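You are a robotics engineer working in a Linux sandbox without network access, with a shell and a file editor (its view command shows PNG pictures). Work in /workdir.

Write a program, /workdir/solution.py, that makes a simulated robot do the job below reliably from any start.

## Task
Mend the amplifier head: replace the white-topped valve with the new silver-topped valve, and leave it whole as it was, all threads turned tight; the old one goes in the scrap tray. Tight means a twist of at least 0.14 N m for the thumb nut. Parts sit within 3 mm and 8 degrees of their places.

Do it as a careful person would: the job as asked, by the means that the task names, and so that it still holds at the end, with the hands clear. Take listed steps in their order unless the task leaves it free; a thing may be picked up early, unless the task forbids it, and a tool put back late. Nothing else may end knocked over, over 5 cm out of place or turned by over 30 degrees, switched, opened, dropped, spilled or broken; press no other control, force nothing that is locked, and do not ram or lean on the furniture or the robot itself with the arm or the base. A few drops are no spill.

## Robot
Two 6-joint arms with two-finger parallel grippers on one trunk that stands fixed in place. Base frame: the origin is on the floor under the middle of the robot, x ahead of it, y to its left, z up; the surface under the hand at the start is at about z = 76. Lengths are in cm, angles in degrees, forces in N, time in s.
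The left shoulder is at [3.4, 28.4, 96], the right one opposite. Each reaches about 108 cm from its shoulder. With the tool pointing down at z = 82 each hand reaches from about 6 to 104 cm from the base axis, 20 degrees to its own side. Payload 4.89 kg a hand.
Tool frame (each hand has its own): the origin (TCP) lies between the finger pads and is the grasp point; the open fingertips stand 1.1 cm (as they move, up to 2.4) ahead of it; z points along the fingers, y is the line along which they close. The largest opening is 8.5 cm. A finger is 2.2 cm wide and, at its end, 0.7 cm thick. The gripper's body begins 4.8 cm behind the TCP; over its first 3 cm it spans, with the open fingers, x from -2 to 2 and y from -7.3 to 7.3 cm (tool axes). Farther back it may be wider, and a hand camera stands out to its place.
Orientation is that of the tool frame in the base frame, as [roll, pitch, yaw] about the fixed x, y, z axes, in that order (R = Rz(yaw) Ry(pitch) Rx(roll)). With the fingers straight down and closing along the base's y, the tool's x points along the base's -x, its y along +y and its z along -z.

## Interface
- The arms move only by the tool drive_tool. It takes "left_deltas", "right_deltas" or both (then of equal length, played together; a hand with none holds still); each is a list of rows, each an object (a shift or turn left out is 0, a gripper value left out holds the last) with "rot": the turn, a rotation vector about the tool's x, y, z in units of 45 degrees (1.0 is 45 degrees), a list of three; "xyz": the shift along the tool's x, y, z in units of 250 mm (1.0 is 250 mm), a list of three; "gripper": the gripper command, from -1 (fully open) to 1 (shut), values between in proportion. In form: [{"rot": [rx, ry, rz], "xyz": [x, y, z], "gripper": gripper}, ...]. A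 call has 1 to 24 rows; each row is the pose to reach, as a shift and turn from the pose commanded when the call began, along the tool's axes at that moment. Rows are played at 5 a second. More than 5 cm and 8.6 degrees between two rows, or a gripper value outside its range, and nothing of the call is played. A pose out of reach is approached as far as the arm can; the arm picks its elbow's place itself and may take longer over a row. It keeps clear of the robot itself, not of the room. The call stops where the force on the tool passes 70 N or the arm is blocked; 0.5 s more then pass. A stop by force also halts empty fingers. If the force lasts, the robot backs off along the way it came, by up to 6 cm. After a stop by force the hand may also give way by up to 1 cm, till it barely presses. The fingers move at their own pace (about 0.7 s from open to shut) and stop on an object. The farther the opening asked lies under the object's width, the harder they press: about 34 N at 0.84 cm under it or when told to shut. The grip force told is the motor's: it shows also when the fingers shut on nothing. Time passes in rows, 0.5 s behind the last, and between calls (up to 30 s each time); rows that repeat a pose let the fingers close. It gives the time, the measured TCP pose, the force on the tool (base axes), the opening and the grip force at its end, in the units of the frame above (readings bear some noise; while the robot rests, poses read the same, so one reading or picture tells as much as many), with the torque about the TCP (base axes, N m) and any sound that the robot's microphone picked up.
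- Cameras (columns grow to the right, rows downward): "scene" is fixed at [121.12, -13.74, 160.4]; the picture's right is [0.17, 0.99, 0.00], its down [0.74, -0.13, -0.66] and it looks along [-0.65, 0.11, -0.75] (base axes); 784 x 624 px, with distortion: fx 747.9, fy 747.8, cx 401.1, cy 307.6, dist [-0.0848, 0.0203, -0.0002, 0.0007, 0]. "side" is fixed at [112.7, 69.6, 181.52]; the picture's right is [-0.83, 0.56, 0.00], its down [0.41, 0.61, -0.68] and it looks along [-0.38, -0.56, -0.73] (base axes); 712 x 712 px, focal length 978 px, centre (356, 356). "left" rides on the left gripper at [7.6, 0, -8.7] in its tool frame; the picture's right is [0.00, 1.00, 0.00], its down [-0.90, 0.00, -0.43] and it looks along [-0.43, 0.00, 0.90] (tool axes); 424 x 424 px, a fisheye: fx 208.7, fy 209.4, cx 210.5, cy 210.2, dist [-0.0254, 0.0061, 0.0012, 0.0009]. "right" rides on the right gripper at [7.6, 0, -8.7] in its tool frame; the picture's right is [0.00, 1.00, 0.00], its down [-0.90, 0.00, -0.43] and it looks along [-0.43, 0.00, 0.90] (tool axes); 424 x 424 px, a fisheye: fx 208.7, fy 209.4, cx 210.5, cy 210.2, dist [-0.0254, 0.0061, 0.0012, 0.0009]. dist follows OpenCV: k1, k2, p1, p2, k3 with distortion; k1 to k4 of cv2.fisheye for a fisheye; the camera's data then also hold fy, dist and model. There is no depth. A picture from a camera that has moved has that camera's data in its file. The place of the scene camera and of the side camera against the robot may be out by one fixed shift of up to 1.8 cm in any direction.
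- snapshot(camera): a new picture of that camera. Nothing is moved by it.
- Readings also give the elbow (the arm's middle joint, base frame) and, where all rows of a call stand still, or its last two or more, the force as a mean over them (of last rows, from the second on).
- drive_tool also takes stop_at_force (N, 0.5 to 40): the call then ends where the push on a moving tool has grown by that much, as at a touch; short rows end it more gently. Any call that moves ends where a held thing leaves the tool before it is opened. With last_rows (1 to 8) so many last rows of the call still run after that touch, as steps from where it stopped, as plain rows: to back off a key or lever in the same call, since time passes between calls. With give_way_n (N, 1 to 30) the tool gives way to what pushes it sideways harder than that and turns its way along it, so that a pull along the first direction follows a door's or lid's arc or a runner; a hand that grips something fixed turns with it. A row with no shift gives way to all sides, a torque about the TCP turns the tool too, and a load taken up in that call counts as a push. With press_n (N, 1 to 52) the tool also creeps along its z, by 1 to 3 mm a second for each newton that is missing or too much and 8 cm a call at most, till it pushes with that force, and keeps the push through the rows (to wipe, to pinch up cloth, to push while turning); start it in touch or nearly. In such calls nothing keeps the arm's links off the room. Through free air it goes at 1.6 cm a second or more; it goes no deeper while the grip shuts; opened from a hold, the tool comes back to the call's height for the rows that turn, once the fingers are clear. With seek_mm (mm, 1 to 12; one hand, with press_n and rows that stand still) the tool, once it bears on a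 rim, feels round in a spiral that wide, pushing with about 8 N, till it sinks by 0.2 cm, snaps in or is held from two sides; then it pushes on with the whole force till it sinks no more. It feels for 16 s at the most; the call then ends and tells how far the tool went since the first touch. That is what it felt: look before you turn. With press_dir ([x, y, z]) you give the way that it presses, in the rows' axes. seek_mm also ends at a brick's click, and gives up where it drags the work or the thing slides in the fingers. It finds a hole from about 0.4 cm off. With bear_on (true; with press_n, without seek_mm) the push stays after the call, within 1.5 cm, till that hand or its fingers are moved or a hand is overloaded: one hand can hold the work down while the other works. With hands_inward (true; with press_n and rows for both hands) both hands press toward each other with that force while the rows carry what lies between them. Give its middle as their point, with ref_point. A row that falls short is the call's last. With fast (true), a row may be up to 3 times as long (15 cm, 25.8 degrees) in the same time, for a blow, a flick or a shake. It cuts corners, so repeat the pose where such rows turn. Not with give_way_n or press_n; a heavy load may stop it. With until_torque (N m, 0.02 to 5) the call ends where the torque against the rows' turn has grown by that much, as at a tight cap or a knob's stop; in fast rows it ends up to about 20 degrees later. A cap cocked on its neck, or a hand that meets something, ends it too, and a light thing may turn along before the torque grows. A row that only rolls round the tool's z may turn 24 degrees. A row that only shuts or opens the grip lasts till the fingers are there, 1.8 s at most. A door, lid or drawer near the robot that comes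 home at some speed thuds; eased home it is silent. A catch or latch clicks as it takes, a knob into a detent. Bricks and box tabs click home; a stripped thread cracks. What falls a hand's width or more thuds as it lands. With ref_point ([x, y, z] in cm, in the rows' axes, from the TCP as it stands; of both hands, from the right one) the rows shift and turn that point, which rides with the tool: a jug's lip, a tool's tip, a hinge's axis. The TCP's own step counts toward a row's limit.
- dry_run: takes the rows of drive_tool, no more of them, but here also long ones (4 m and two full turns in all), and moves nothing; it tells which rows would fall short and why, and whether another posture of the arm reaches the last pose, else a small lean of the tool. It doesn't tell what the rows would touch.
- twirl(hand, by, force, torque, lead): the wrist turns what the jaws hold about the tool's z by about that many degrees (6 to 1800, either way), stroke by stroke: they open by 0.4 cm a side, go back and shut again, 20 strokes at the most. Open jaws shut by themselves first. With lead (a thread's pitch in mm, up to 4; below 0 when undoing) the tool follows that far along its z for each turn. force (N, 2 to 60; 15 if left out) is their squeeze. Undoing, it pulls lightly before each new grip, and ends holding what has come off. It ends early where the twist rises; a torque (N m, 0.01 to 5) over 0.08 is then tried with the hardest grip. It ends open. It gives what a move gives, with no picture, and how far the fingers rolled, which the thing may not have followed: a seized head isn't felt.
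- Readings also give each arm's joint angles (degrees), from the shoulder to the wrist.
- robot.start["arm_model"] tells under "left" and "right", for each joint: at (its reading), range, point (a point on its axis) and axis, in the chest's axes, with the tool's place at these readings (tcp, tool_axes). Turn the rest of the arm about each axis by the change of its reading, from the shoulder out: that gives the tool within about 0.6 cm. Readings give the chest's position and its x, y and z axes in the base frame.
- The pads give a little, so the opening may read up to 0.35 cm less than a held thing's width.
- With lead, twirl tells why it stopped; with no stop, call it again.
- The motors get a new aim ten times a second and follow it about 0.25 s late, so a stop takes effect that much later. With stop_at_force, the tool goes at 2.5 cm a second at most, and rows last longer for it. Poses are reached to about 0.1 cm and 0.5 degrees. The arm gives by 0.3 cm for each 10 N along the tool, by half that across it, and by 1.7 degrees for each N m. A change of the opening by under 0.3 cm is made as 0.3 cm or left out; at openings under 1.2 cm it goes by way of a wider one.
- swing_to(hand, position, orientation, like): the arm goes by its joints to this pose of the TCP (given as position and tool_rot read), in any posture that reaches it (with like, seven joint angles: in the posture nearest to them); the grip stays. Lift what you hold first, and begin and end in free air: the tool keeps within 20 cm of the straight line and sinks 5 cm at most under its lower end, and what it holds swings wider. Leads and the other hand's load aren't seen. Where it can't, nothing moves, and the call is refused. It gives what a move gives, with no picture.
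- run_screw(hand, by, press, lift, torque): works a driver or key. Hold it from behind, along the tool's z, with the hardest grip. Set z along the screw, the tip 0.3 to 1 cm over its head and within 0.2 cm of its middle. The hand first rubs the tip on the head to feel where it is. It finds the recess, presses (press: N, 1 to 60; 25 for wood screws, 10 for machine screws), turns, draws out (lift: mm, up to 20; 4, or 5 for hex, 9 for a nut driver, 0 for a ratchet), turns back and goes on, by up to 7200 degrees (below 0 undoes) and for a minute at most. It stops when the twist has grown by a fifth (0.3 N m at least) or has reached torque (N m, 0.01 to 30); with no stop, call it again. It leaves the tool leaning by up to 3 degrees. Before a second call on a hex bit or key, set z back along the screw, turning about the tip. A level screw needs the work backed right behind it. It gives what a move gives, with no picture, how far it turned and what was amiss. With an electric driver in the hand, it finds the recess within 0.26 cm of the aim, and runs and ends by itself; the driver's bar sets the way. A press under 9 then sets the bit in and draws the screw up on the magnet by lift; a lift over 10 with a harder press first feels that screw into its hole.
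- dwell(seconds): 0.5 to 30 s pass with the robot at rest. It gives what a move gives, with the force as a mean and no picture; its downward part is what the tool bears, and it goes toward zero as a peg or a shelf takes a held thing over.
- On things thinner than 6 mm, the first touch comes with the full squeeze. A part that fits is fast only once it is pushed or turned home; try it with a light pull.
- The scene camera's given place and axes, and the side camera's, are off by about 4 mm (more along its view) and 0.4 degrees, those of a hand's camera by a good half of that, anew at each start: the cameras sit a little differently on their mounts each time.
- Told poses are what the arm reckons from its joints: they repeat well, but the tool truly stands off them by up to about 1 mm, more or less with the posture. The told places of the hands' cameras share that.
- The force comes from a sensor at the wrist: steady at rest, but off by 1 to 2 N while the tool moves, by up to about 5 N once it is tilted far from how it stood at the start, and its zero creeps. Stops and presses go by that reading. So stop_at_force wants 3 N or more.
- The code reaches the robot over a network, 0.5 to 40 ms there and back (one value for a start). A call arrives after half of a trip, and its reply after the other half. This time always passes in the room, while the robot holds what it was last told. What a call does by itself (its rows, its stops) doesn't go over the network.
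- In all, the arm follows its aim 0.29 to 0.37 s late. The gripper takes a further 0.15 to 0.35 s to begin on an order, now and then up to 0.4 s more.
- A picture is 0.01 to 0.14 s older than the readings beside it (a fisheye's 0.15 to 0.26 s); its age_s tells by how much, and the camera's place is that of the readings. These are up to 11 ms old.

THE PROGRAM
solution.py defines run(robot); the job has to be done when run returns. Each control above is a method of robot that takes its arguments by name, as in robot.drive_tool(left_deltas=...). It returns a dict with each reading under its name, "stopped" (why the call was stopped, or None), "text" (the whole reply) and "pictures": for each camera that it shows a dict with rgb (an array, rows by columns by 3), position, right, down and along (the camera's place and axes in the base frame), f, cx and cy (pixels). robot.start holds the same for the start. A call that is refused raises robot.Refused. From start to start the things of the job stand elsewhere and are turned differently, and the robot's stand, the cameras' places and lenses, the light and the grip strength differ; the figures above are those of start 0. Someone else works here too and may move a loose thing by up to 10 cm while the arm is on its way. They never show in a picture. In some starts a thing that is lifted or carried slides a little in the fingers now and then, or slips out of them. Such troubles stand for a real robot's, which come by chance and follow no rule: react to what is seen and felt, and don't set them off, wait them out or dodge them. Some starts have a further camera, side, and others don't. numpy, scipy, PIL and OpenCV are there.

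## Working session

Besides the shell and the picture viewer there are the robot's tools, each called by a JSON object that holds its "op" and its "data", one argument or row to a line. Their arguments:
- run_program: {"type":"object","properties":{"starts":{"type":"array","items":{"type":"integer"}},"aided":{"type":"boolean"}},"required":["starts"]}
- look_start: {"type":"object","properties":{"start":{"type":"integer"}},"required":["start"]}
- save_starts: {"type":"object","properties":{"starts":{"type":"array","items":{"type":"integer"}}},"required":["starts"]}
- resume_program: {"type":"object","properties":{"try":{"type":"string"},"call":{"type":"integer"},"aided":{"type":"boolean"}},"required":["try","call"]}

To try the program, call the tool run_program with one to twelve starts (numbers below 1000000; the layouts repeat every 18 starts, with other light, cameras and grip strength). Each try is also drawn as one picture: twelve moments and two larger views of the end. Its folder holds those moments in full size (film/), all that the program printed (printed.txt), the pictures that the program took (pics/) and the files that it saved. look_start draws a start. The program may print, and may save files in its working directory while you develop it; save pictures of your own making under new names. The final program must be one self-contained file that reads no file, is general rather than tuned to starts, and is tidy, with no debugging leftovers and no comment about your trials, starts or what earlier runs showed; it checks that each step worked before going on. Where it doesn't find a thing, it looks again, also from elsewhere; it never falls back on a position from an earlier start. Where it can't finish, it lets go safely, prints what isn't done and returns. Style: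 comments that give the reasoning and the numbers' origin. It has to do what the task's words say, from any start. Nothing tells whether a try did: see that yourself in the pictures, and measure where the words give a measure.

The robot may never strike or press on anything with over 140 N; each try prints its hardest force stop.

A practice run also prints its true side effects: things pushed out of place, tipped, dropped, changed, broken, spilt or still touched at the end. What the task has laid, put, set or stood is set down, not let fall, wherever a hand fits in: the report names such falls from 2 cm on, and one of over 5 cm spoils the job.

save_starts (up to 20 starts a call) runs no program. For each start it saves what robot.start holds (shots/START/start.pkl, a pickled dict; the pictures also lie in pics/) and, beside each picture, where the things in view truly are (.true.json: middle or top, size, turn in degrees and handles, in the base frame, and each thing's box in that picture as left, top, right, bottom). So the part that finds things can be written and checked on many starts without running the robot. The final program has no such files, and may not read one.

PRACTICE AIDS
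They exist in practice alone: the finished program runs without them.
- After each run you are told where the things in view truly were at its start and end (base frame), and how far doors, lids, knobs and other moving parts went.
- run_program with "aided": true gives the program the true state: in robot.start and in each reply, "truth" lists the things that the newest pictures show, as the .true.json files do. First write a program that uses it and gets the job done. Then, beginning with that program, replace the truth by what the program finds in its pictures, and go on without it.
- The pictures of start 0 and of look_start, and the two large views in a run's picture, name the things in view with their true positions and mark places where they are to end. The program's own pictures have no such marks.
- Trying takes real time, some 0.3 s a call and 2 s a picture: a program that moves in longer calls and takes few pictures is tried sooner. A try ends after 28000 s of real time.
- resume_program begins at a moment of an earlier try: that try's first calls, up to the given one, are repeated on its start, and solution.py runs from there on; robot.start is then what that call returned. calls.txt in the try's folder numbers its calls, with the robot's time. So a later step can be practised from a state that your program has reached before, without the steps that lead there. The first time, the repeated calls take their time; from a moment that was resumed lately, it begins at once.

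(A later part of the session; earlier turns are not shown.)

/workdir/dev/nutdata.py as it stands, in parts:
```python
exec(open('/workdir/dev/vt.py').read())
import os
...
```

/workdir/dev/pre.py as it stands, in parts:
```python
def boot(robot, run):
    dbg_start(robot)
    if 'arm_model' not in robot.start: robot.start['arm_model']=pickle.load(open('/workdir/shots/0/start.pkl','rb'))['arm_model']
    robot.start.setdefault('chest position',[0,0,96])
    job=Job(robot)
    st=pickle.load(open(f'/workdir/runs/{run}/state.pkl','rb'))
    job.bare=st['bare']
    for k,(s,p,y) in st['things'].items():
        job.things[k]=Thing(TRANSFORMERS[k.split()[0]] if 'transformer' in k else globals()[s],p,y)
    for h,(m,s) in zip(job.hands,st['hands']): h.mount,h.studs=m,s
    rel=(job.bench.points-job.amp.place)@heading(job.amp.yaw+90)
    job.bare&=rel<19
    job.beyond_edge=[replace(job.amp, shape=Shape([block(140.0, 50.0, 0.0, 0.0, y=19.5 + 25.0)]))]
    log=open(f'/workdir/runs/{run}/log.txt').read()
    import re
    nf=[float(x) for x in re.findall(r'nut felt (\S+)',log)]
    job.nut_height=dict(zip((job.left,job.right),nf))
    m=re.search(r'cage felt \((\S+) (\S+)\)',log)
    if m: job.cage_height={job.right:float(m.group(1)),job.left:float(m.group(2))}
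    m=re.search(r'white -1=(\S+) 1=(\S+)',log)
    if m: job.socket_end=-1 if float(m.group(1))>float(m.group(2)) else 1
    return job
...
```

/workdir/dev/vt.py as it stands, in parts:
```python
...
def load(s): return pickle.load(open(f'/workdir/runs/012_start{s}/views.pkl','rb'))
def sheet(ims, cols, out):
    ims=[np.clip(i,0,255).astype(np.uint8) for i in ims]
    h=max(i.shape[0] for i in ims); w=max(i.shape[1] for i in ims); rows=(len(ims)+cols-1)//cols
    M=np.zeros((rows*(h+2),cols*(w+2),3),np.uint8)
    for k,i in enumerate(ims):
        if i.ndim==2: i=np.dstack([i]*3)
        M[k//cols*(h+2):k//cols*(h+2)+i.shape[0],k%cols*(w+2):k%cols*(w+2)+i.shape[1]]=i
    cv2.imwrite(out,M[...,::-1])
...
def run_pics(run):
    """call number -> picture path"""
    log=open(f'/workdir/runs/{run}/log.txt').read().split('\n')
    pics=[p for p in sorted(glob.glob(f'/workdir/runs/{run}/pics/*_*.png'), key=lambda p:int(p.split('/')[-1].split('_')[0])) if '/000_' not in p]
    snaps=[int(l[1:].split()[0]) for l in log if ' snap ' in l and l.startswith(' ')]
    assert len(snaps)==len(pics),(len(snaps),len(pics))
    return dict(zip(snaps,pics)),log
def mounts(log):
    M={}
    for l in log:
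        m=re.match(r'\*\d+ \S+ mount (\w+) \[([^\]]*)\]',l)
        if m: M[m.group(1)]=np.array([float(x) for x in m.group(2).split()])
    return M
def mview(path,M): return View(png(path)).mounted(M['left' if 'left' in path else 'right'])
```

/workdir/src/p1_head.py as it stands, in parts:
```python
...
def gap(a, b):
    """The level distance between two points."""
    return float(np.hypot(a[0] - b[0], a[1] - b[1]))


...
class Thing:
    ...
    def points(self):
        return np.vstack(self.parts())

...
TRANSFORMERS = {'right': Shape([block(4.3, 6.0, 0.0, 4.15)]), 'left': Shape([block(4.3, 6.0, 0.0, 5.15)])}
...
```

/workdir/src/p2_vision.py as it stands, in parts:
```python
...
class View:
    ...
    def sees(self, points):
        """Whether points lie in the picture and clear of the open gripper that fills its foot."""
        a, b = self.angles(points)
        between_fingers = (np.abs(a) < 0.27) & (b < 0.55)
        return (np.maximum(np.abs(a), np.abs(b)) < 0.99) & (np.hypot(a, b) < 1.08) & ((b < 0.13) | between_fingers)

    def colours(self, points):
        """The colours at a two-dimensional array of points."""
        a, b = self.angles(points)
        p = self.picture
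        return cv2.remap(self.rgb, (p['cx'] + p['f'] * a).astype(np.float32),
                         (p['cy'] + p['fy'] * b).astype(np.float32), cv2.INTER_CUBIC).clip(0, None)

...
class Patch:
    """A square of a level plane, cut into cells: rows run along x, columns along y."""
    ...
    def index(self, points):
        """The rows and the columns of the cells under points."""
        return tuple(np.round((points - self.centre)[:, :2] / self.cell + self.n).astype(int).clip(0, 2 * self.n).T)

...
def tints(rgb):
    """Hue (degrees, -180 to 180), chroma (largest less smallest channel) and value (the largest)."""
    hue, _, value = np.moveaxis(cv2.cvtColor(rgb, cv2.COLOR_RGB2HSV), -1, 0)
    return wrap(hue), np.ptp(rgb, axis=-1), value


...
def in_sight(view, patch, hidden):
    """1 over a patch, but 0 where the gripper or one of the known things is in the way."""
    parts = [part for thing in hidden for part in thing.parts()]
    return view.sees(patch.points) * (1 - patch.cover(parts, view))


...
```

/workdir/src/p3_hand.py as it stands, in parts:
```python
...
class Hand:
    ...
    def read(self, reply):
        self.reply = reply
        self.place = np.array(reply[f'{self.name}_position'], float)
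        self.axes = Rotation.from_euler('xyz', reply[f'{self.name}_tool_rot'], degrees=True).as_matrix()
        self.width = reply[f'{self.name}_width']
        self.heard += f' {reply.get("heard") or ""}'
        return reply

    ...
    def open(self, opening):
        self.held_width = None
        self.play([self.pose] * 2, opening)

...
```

```bash
cd /workdir; grep "set down" runs/029_start{5,15,16}/log.txt | cut -c1-100 | head -20; cat > /tmp/a.py <<'E'
exec(open('dev/vt.py').read())
ims=[]
for run in ('029_start5','029_start15','029_start16','029_start13'):
    P,log=run_pics(run); M=mounts(log)
    ks=[k for k in P if k<60][-4:]
    b=Patch([75,0,76.],45,0.3)
    st=pickle.load(open(f'runs/{run}/state.pkl','rb'))
    for k in (ks[0],ks[2]):
        v=mview(P[k],M); ims.append((v.colours(b.points)*v.sees(b.points)[...,None])[::-1,::-1]*1.2)
    B=Patch([65.,0,76],60,0.5); r,c=B.index(b.points.reshape(-1,3))
    ims.append((st['bare'][r,c].reshape(b.points.shape[:2])*200)[::-1,::-1])
sheet(ims,3,'dev/m1.png')
E
python3 /tmp/a.py
```

```text
runs/029_start5/log.txt:*112 [252] set down [-0.01 -0.03  0.17]
runs/029_start5/log.txt:*165 [398] set down [-0.03  0.03  0.11]
runs/029_start5/log.txt:*194 [454] set down [ 0.03 -0.03  2.64]
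runs/029_start5/log.txt:*229 [505] set down [-0.06  0.01  0.02]
runs/029_start5/log.txt:*252 [543] set down [0.02 0.01 0.09]
runs/029_start5/log.txt:*406 [878] set down [ 0.03  0.01 -0.69]
runs/029_start5/log.txt:*440 [938] set down [ 0.04 -0.03  0.02]
runs/029_start5/log.txt:*475 [1009] set down [0.02 0.05 0.16]
runs/029_start5/log.txt:*511 [1084] set down [0.02 0.05 0.02]
runs/029_start5/log.txt:*547 [1161] set down [0.14 0.07 0.03]
runs/029_start5/log.txt:*583 [1236] set down [0.08 0.01 0.1 ]
runs/029_start5/log.txt:*619 [1313] set down [0.15 0.   0.08]
runs/029_start5/log.txt:*655 [1389] set down [ 0.08 -0.05  0.02]
runs/029_start5/log.txt:*691 [1466] set down [0.09 0.07 0.07]
runs/029_start5/log.txt:*727 [1541] set down [0.11 0.02 0.28]
runs/029_start5/log.txt:*763 [1617] set down [ 0.02 -0.07  0.05]
runs/029_start5/log.txt:*799 [1694] set down [ 0.11  0.04 -0.03]
runs/029_start15/log.txt:*112 [251] set down [ 0.   -0.01  0.06]
runs/029_start15/log.txt:*165 [386] set down [ 0.01 -0.06  0.01]
runs/029_start15/log.txt:*194 [441] set down [ 0.07 -0.01  2.59]
```

View /workdir/dev/m1.png

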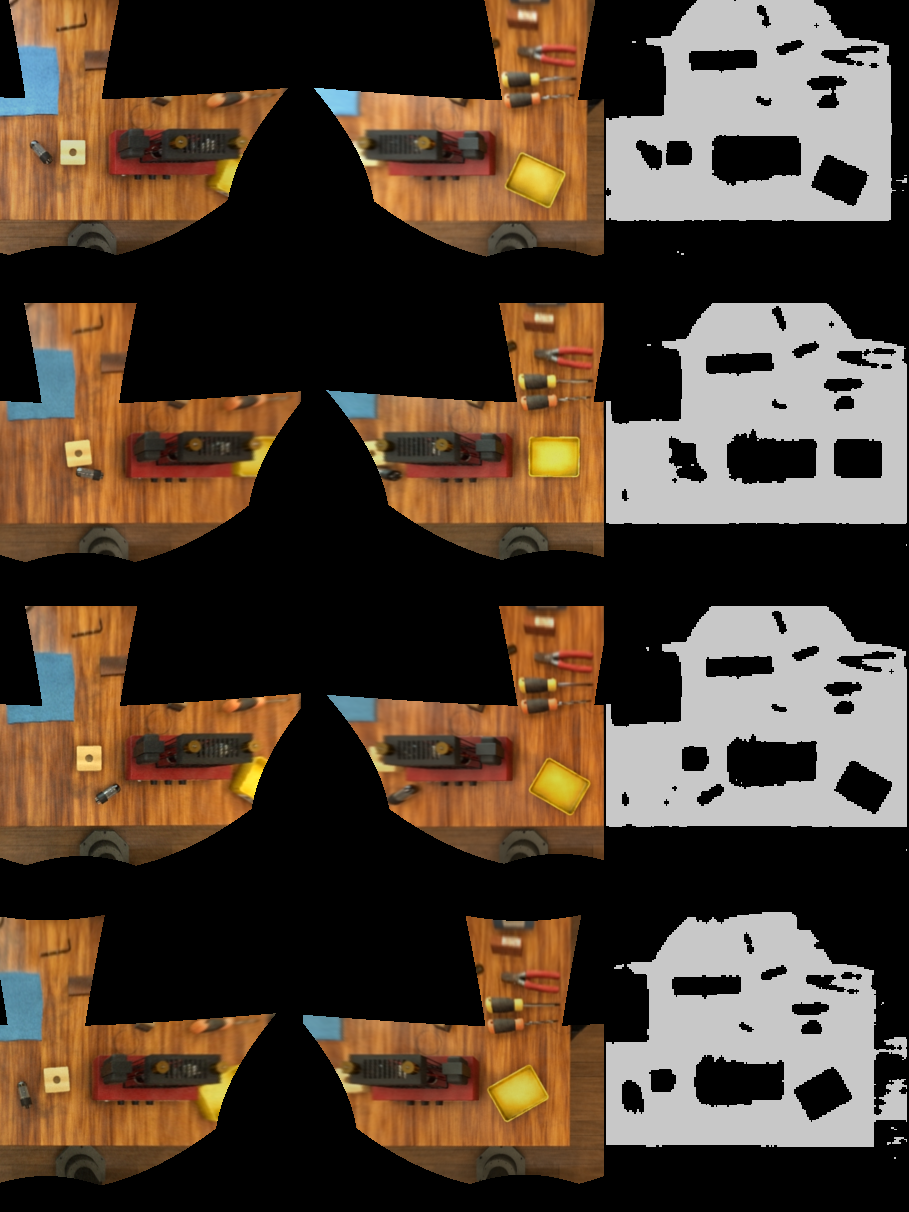

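```bash
cd /workdir; cat > dev/maps.py <<'E'
exec(open('dev/vt.py').read())
RUNS=[r.split('/')[-1] for r in sorted(glob.glob('runs/027_*')+glob.glob('runs/029_*'))]
def survey_views(run):
    P,log=run_pics(run); M=mounts(log)
    end=[int(l[1:].split()[0]) for l in log if ' edge ' in l][0]
    st=pickle.load(open(f'runs/{run}/state.pkl','rb'))
    things={k:Thing(TRANSFORMERS[k.split()[0]] if 'transformer' in k else globals()[s],p,y) for k,(s,p,y) in st['things'].items()}
    return [mview(P[k],M) for k in P if k<=end][2:],things
E
cat > /tmp/a.py <<'E'
exec(open('dev/maps.py').read())
ims=[]
for run in RUNS:
    V,T=survey_views(run); a=T['chassis'].place
    out=[]
    for nm,c,half in (('block',a+[18.5,-3,2.6],1.2),('wood',a+[12,10,0],4),('wood2',a+[-13,-20,0],4),('orange',a+[15.6,-18.5,2.5],0.6),('floor',a+[-26,-22,0],3)):
        pt=Patch(c,half,0.2)
        vs=[v for v in V if in_sight(v,pt,T.values()).min()>.9]
        if not vs: out.append(nm+' -'); continue
        v=min(vs,key=lambda v:gap(v.position,c)/(v.position[2]-76))
        h,ch,val=tints(v.colours(pt.points))
        q=lambda x,f='%.0f':'/'.join(f%y for y in np.percentile(x,[5,95]))
        out.append(f"{nm} h{q(h)} s{q(ch/val,'%.2f')} v{q(val)}")
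    print(run[4:].ljust(8),' | '.join(out))
E
python3 /tmp/a.py
```

```text
start0   block h32/34 s0.51/0.54 v135/140 | wood h22/27 s0.68/0.76 v97/145 | wood2 h22/27 s0.65/0.71 v114/157 | orange h28/38 s0.32/0.42 v68/80 | floor h26/29 s0.66/0.73 v64/79
start1   block h34/35 s0.51/0.52 v144/148 | wood h23/26 s0.71/0.79 v97/144 | wood2 h22/27 s0.63/0.70 v116/162 | orange h33/40 s0.32/0.38 v66/81 | floor h27/29 s0.55/0.67 v79/94
start10  block h35/36 s0.49/0.51 v137/141 | wood h23/27 s0.69/0.76 v99/146 | wood2 - | orange h33/42 s0.30/0.37 v63/74 | floor h28/29 s0.61/0.66 v73/92
start11  block h34/35 s0.48/0.50 v140/147 | wood h21/25 s0.67/0.76 v93/133 | wood2 h24/29 s0.63/0.69 v126/167 | orange h27/38 s0.31/0.49 v71/100 | floor h28/29 s0.64/0.69 v75/94
start12  block h32/34 s0.48/0.50 v140/144 | wood h20/25 s0.66/0.75 v102/145 | wood2 - | orange h24/38 s0.28/0.51 v71/92 | floor -
start14  block h30/32 s0.53/0.55 v129/134 | wood h23/28 s0.64/0.74 v98/153 | wood2 - | orange h29/36 s0.33/0.42 v64/76 | floor h25/28 s0.65/0.71 v64/82
start3   block h35/38 s0.49/0.51 v134/140 | wood h23/27 s0.70/0.78 v96/139 | wood2 h25/30 s0.65/0.70 v130/174 | orange h30/46 s0.30/0.50 v68/87 | floor h29/31 s0.61/0.66 v78/92
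start4   block h34/36 s0.46/0.49 v137/142 | wood h23/27 s0.64/0.72 v104/150 | wood2 - | orange h27/42 s0.26/0.52 v70/94 | floor h28/30 s0.56/0.64 v75/91
start6   block h32/33 s0.52/0.54 v135/139 | wood h21/25 s0.69/0.76 v98/138 | wood2 - | orange h26/39 s0.32/0.46 v66/84 | floor h27/29 s0.62/0.67 v70/90
start8   block h33/35 s0.46/0.48 v145/150 | wood h23/27 s0.68/0.76 v107/152 | wood2 - | orange h31/38 s0.25/0.33 v71/85 | floor h27/29 s0.61/0.67 v75/91
start1   block h34/34 s0.52/0.53 v142/145 | wood h23/26 s0.70/0.79 v96/143 | wood2 h22/27 s0.63/0.70 v115/161 | orange h32/41 s0.31/0.40 v65/76 | floor h27/29 s0.56/0.67 v80/93
start11  block h34/35 s0.50/0.51 v134/143 | wood h21/26 s0.67/0.76 v93/134 | wood2 h24/29 s0.64/0.69 v126/168 | orange h26/39 s0.31/0.52 v73/105 | floor h28/29 s0.63/0.69 v75/93
start13  block h34/35 s0.54/0.55 v133/138 | wood h24/28 s0.70/0.77 v94/138 | wood2 - | orange h28/40 s0.37/0.54 v66/79 | floor -
start15  block h35/37 s0.51/0.53 v135/140 | wood h23/27 s0.71/0.78 v100/145 | wood2 h24/29 s0.66/0.70 v123/163 | orange h34/43 s0.31/0.43 v71/85 | floor h28/30 s0.60/0.66 v89/106
start16  block h32/33 s0.57/0.58 v131/135 | wood h23/27 s0.70/0.79 v93/138 | wood2 - | orange h26/37 s0.41/0.57 v63/80 | floor h27/28 s0.67/0.72 v80/97
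start17  block h35/35 s0.46/0.48 v143/149 | wood h23/28 s0.63/0.70 v113/159 | wood2 h24/28 s0.60/0.66 v127/168 | orange h29/43 s0.25/0.39 v67/82 | floor h28/30 s0.60/0.65 v75/90
start2   block h34/35 s0.46/0.48 v140/144 | wood h23/28 s0.68/0.75 v105/150 | wood2 h24/28 s0.60/0.67 v126/169 | orange h34/41 s0.29/0.34 v71/81 | floor h28/29 s0.61/0.65 v80/95
start25  block h33/36 s0.50/0.53 v129/135 | wood h23/27 s0.69/0.76 v97/141 | wood2 h24/28 s0.65/0.72 v117/160 | orange h29/42 s0.27/0.40 v66/80 | floor h28/31 s0.62/0.69 v75/91
start28  block h33/35 s0.49/0.51 v137/141 | wood h22/26 s0.69/0.77 v94/142 | wood2 h23/28 s0.66/0.71 v117/171 | orange h31/41 s0.29/0.38 v64/78 | floor h28/29 s0.62/0.67 v71/91
start4   block h34/35 s0.47/0.49 v134/139 | wood h23/27 s0.64/0.72 v105/150 | wood2 - | orange h27/43 s0.26/0.50 v66/86 | floor h28/30 s0.56/0.64 v76/93
start5   block h34/36 s0.46/0.48 v144/148 | wood h23/28 s0.64/0.72 v109/155 | wood2 - | orange h28/41 s0.28/0.45 v73/86 | floor h28/29 s0.61/0.67 v73/87
start9   block h35/37 s0.49/0.51 v139/145 | wood h22/27 s0.69/0.77 v97/146 | wood2 h23/29 s0.56/0.63 v137/184 | orange h35/43 s0.28/0.34 v67/81 | floor h28/30 s0.61/0.66 v78/98
```

```bash
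cd /workdir; ls; ls src dev; wc -l src/*; cat src/p1_head.py
```

```text
__pycache__
dev
old1
pics
runs
shots
solution.py
src
start0
dev:
build.sh
c1.png
c2.png
cam.py
crop.py
e1.py
e2.py
e3.py
e4.py
e5.py
e6.py
e7.py
e8.py
e9.py
lg
lib0.py
ls.py
m1.png
m2.png
maps.py
mont.py
mounts.pkl
nutdata.py
off.py
pre.py
sheet.py
short.sh
sub.py
vt.py
x1.py
x2.py

src:
dbg.py
p1_head.py
p2_vision.py
p3_hand.py
p4_scene.py
p5_handling.py
p6_job.py
   58 src/dbg.py
  208 src/p1_head.py
  302 src/p2_vision.py
  273 src/p3_hand.py
  185 src/p4_scene.py
  239 src/p5_handling.py
  312 src/p6_job.py
 1577 total
"""Swap the amplifier head's white-topped valve for the new silver-topped one.

Order of work: both thumb nuts off, cage off, old valve into the scrap tray, new valve stood
upright and pushed home, cage on, both nuts on and tight.

Only the hand cameras are used. They err together with the tool they ride on, and the error of
their mounts is worked out at the start by looking at the nuts from several sides. Heights and
seats are settled by touch. Units: cm, degrees, N, N m; base frame unless noted.
"""
import contextlib
import copy
import itertools
from dataclasses import dataclass, replace
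from functools import cache, cached_property

import cv2
import numpy as np
from scipy import ndimage, optimize
from scipy.spatial.transform import Rotation

TABLE = 76.0              # the bench top, as the task gives it

# The parts' measures (heights in the base frame, with the parts in their places).
DECK_TOP = TABLE + 5.0
CAGE_LENGTH, CAGE_WIDTH, CAGE_HEIGHT = 13.4, 5.6, 8.0
CAGE_TOP = DECK_TOP + CAGE_HEIGHT
NUT_RADIUS, NUT_HEIGHT = 1.1, 1.1
NUT_TOP = CAGE_TOP + NUT_HEIGHT
STUD_TOP = TABLE + 14.2
STUD_OFFSET = 5.4         # studs and sockets lie on the amp's long axis, so far from its middle
SOCKET_OFFSET = 2.2
VALVE_LENGTH, GLASS_RADIUS, BASE_RADIUS, PINS_RADIUS = 8.0, 1.4, 1.6, 0.95
VALVE_TOP = TABLE + 12.2
TRAY_LENGTH, TRAY_WIDTH, TRAY_FLOOR = 14.0, 11.0, TABLE + 0.4
THREAD_PITCH_MM = 1.0

UP = np.array([0.0, 0.0, 1.0])


class Trouble(Exception):
    """A step could not be done."""


class Lost(Trouble):
    """A thing is not in the fingers, or not where it was seen."""


# ------------------------------------------------------------------------------------ geometry

def turn(axis, degrees):
    return Rotation.from_euler(axis, degrees, degrees=True).as_matrix()


def heading(degrees):
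    """The level unit vector with this bearing."""
    return np.array([np.cos(np.radians(degrees)), np.sin(np.radians(degrees)), 0.0])


def bearing(vector):
    return float(np.degrees(np.arctan2(vector[1], vector[0])))


def wrap(degrees, period=360.0):
    return (degrees + period / 2) % period - period / 2


def at_height(point, z):
    return np.array([point[0], point[1], z], float)


def gap(a, b):
    """The level distance between two points."""
    return float(np.hypot(a[0] - b[0], a[1] - b[1]))


def lathe(*profile):
    """Points on a body of revolution about z, from (radius, height) pairs."""
    a = np.linspace(0, 2 * np.pi, 24, endpoint=False)
    return np.vstack([np.c_[r * np.cos(a), r * np.sin(a), np.full(a.size, h)] for r, h in profile])


def block(length, width, low, high, x=0.0, y=0.0):
    """Points on the top and the bottom of a box that stands over (x, y)."""
    return np.array([[x + along * length / 2, y + across * width / 2, z]
                     for along in np.linspace(-1, 1, 7) for across in (-1, 0, 1) for z in (low, high)])


def foot_of(points):
    """The point under the middle of a body, level with its lowest."""
    return at_height((points.min(axis=0) + points.max(axis=0)) / 2, points[:, 2].min())


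@dataclass(frozen=True, eq=False)
class Shape:
    """A body at rest, as a union of convex parts. Its origin is on its foot."""
    parts: list
    period: float = 180   # it looks the same after this turn about the vertical; 0 if round
    face: list = None     # the parts that show its colour, if not all do
    holes: tuple = ()     # round holes in its top, which place it finely: middle and radius
    grips: tuple = ()     # where the pads take it, closing along y: x, z and its width there
    heads: tuple = ()     # if it is not upright: the bearings that a quarter turn may bring to the top

    def tipped(self, axis, degrees, **changes):
        """The same body, come to rest on another side."""
        rotation = turn(axis, degrees)
        foot = foot_of(np.vstack(self.parts) @ rotation.T)
        parts, face = ([part @ rotation.T - foot for part in group] for group in (self.parts, self.face or self.parts))
        return Shape(parts, **{'face': face, **changes})


@dataclass(frozen=True)
class Thing:
    shape: Shape
    place: np.ndarray
    yaw: float = 0.0
    score: float = 0.0    # how well its outline fitted the picture, at most 1

    def point(self, local):
        return self.place + np.asarray(local) @ turn('z', self.yaw).T

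    def parts(self):
        return [self.point(part) for part in self.shape.parts]

    def face(self):
        return [self.point(part) for part in self.shape.face or self.shape.parts]

    @cached_property
    def points(self):
        return np.vstack(self.parts())

    @cached_property
    def top(self):
        return self.points[:, 2].max()

    def distance(self, points):
        """How far points are from the boxes round this thing's parts."""
        local = (points - self.place) @ turn('z', self.yaw)
        return np.min([np.linalg.norm(local - local.clip(part.min(axis=0), part.max(axis=0)), axis=-1)
                       for part in self.shape.parts], axis=0)


@dataclass(frozen=True)
class Pose:
    """A pose of the tool. At yaw 0 and lean 0 it points down with its camera toward the robot.

    A lean tips it about the line along which the fingers close, the wrist going toward the yaw's
    heading. The yaw is not wrapped, so that it also tells which way round the wrist is wound.
    """
    place: np.ndarray
    yaw: float = 0.0
    lean: float = 0.0

    @property
    def axes(self):
        return turn('z', self.yaw) @ np.diag([-1.0, 1.0, -1.0]) @ turn('y', self.lean)

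    def shifted(self, shift):
        return replace(self, place=self.place + shift)

    def at(self, z):
        return replace(self, place=at_height(self.place, z))

    def back(self, distance):
        """Drawn back along the fingers."""
        return self.shifted(-distance * self.axes[:, 2])

    def toward(self, other, share):
        return Pose(*(a + (b - a) * share for a, b in
                      ((self.place, other.place), (self.yaw, other.yaw), (self.lean, other.lean))))


# --------------------------------------------------------------------------------------- shapes

# Seen from above, the glass mirrors the bench and only the dome shows the valve's own colour.
STANDING_VALVE = Shape([lathe((PINS_RADIUS, 0.0), (PINS_RADIUS, 1.0)), lathe((BASE_RADIUS, 1.0), (BASE_RADIUS, 2.9)),
                        lathe((GLASS_RADIUS, 2.9), (GLASS_RADIUS, 7.0), (1.15, 7.6), (0.6, VALVE_LENGTH))],
                       0, [lathe((1.35, 7.2), (1.0, 7.8), (0.6, VALVE_LENGTH))], grips=[(0.0, 5.6, 2 * GLASS_RADIUS)])
LYING_VALVE = STANDING_VALVE.tipped('y', 90, period=360, face=None, heads=[0], grips=[
    (x, 1.55, 2 * radius) for x, radius in ((1.2, GLASS_RADIUS), (0.3, GLASS_RADIUS), (2.2, GLASS_RADIUS), (-1.9, BASE_RADIUS))])

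# A nut's sides mirror the bench, too. Its grip lets the fingertips end 0.2 cm over its foot.
NUT = Shape([lathe((0.0, 0.0), (NUT_RADIUS, 0.0), (NUT_RADIUS, NUT_HEIGHT))], 0, [lathe((NUT_RADIUS, NUT_HEIGHT))],
            holes=[((0.0, 0.0, NUT_HEIGHT), 0.27)], grips=[(0.0, 0.9, 2 * NUT_RADIUS)])
NUT_ON_RIM = NUT.tipped('y', 90, face=None)

# Of the cage there show the lid, the frame round its open bottom and the bars between them.
CAGE_FRAME = [block(CAGE_LENGTH, CAGE_WIDTH, CAGE_HEIGHT - 1.4, CAGE_HEIGHT),
              *(block(CAGE_LENGTH, 0.3, 0.0, 0.55, y=y) for y in (-2.65, 2.65)),
              *(block(0.3, CAGE_WIDTH, 0.0, 0.55, x=x) for x in (-6.55, 6.55)),
              *(block(0.3, 0.3, 0.0, CAGE_HEIGHT, x, y) for x in (-6.55, 6.55) for y in (-2.65, 2.65)),
              *(block(0.1, 0.1, 0.0, CAGE_HEIGHT, x, y) for x in (-6.55, 6.55) for y in (-0.85, 0.85)),
              *(block(0.1, 0.1, 0.0, CAGE_HEIGHT, x, y) for x in (-4.3, -3.25, -1.1, 0, 1.1, 3.25, 4.3) for y in (-2.65, 2.65))]
CAGE = Shape([block(CAGE_LENGTH, CAGE_WIDTH, 0.0, CAGE_HEIGHT)], 180, CAGE_FRAME, grips=[(0.0, 6.3, CAGE_WIDTH)],
             holes=[((x, 0.0, CAGE_HEIGHT), 0.42) for x in (-STUD_OFFSET, STUD_OFFSET)])
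# It is too long to be gripped endwise, so from its side or its back it is righted by way of its end.
CAGE_ON_END = CAGE.tipped('y', 90, period=360, heads=[0], grips=[(2.8, 10.0, CAGE_WIDTH)])
CAGE_ON_SIDE = CAGE.tipped('x', 90, period=360, heads=[0, 180], grips=[(x, 4.8, CAGE_HEIGHT) for x in (0.0, 2.5, -2.5)])
CAGE_ON_BACK = CAGE.tipped('x', 180, heads=[0, 180], grips=[(x, 7.0, CAGE_WIDTH) for x in (0.0, 2.5, -2.5)])

HOLDER = Shape([block(7.0, 7.0, 0.0, 2.0)], 90, grips=[(0.0, 1.2, 7.0)])
TRAY = Shape([wall for one in (-1, 1) for wall in (block(TRAY_LENGTH, 0.3, 0.0, 2.8, y=one * (TRAY_WIDTH - 0.3) / 2),
                                                   block(0.3, TRAY_WIDTH, 0.0, 2.8, x=one * (TRAY_LENGTH - 0.3) / 2))],
             180, [block(TRAY_LENGTH, TRAY_WIDTH, 0.0, 2.8)])

# The amp's fixed parts, about the middle between its studs: x to the robot's left, y toward the robot.
CHASSIS = Shape([block(26.0, 11.0, 0.0, DECK_TOP - TABLE), block(12.0, 1.4, 1.5, 3.5, 4.0, 6.2)])   # with its knobs
TRANSFORMERS = {'right': Shape([block(4.3, 6.0, 0.0, 4.15)]), 'left': Shape([block(4.3, 6.0, 0.0, 5.15)])}
STUD = Shape([block(0.6, 0.6, 0.0, STUD_TOP - DECK_TOP)])
```

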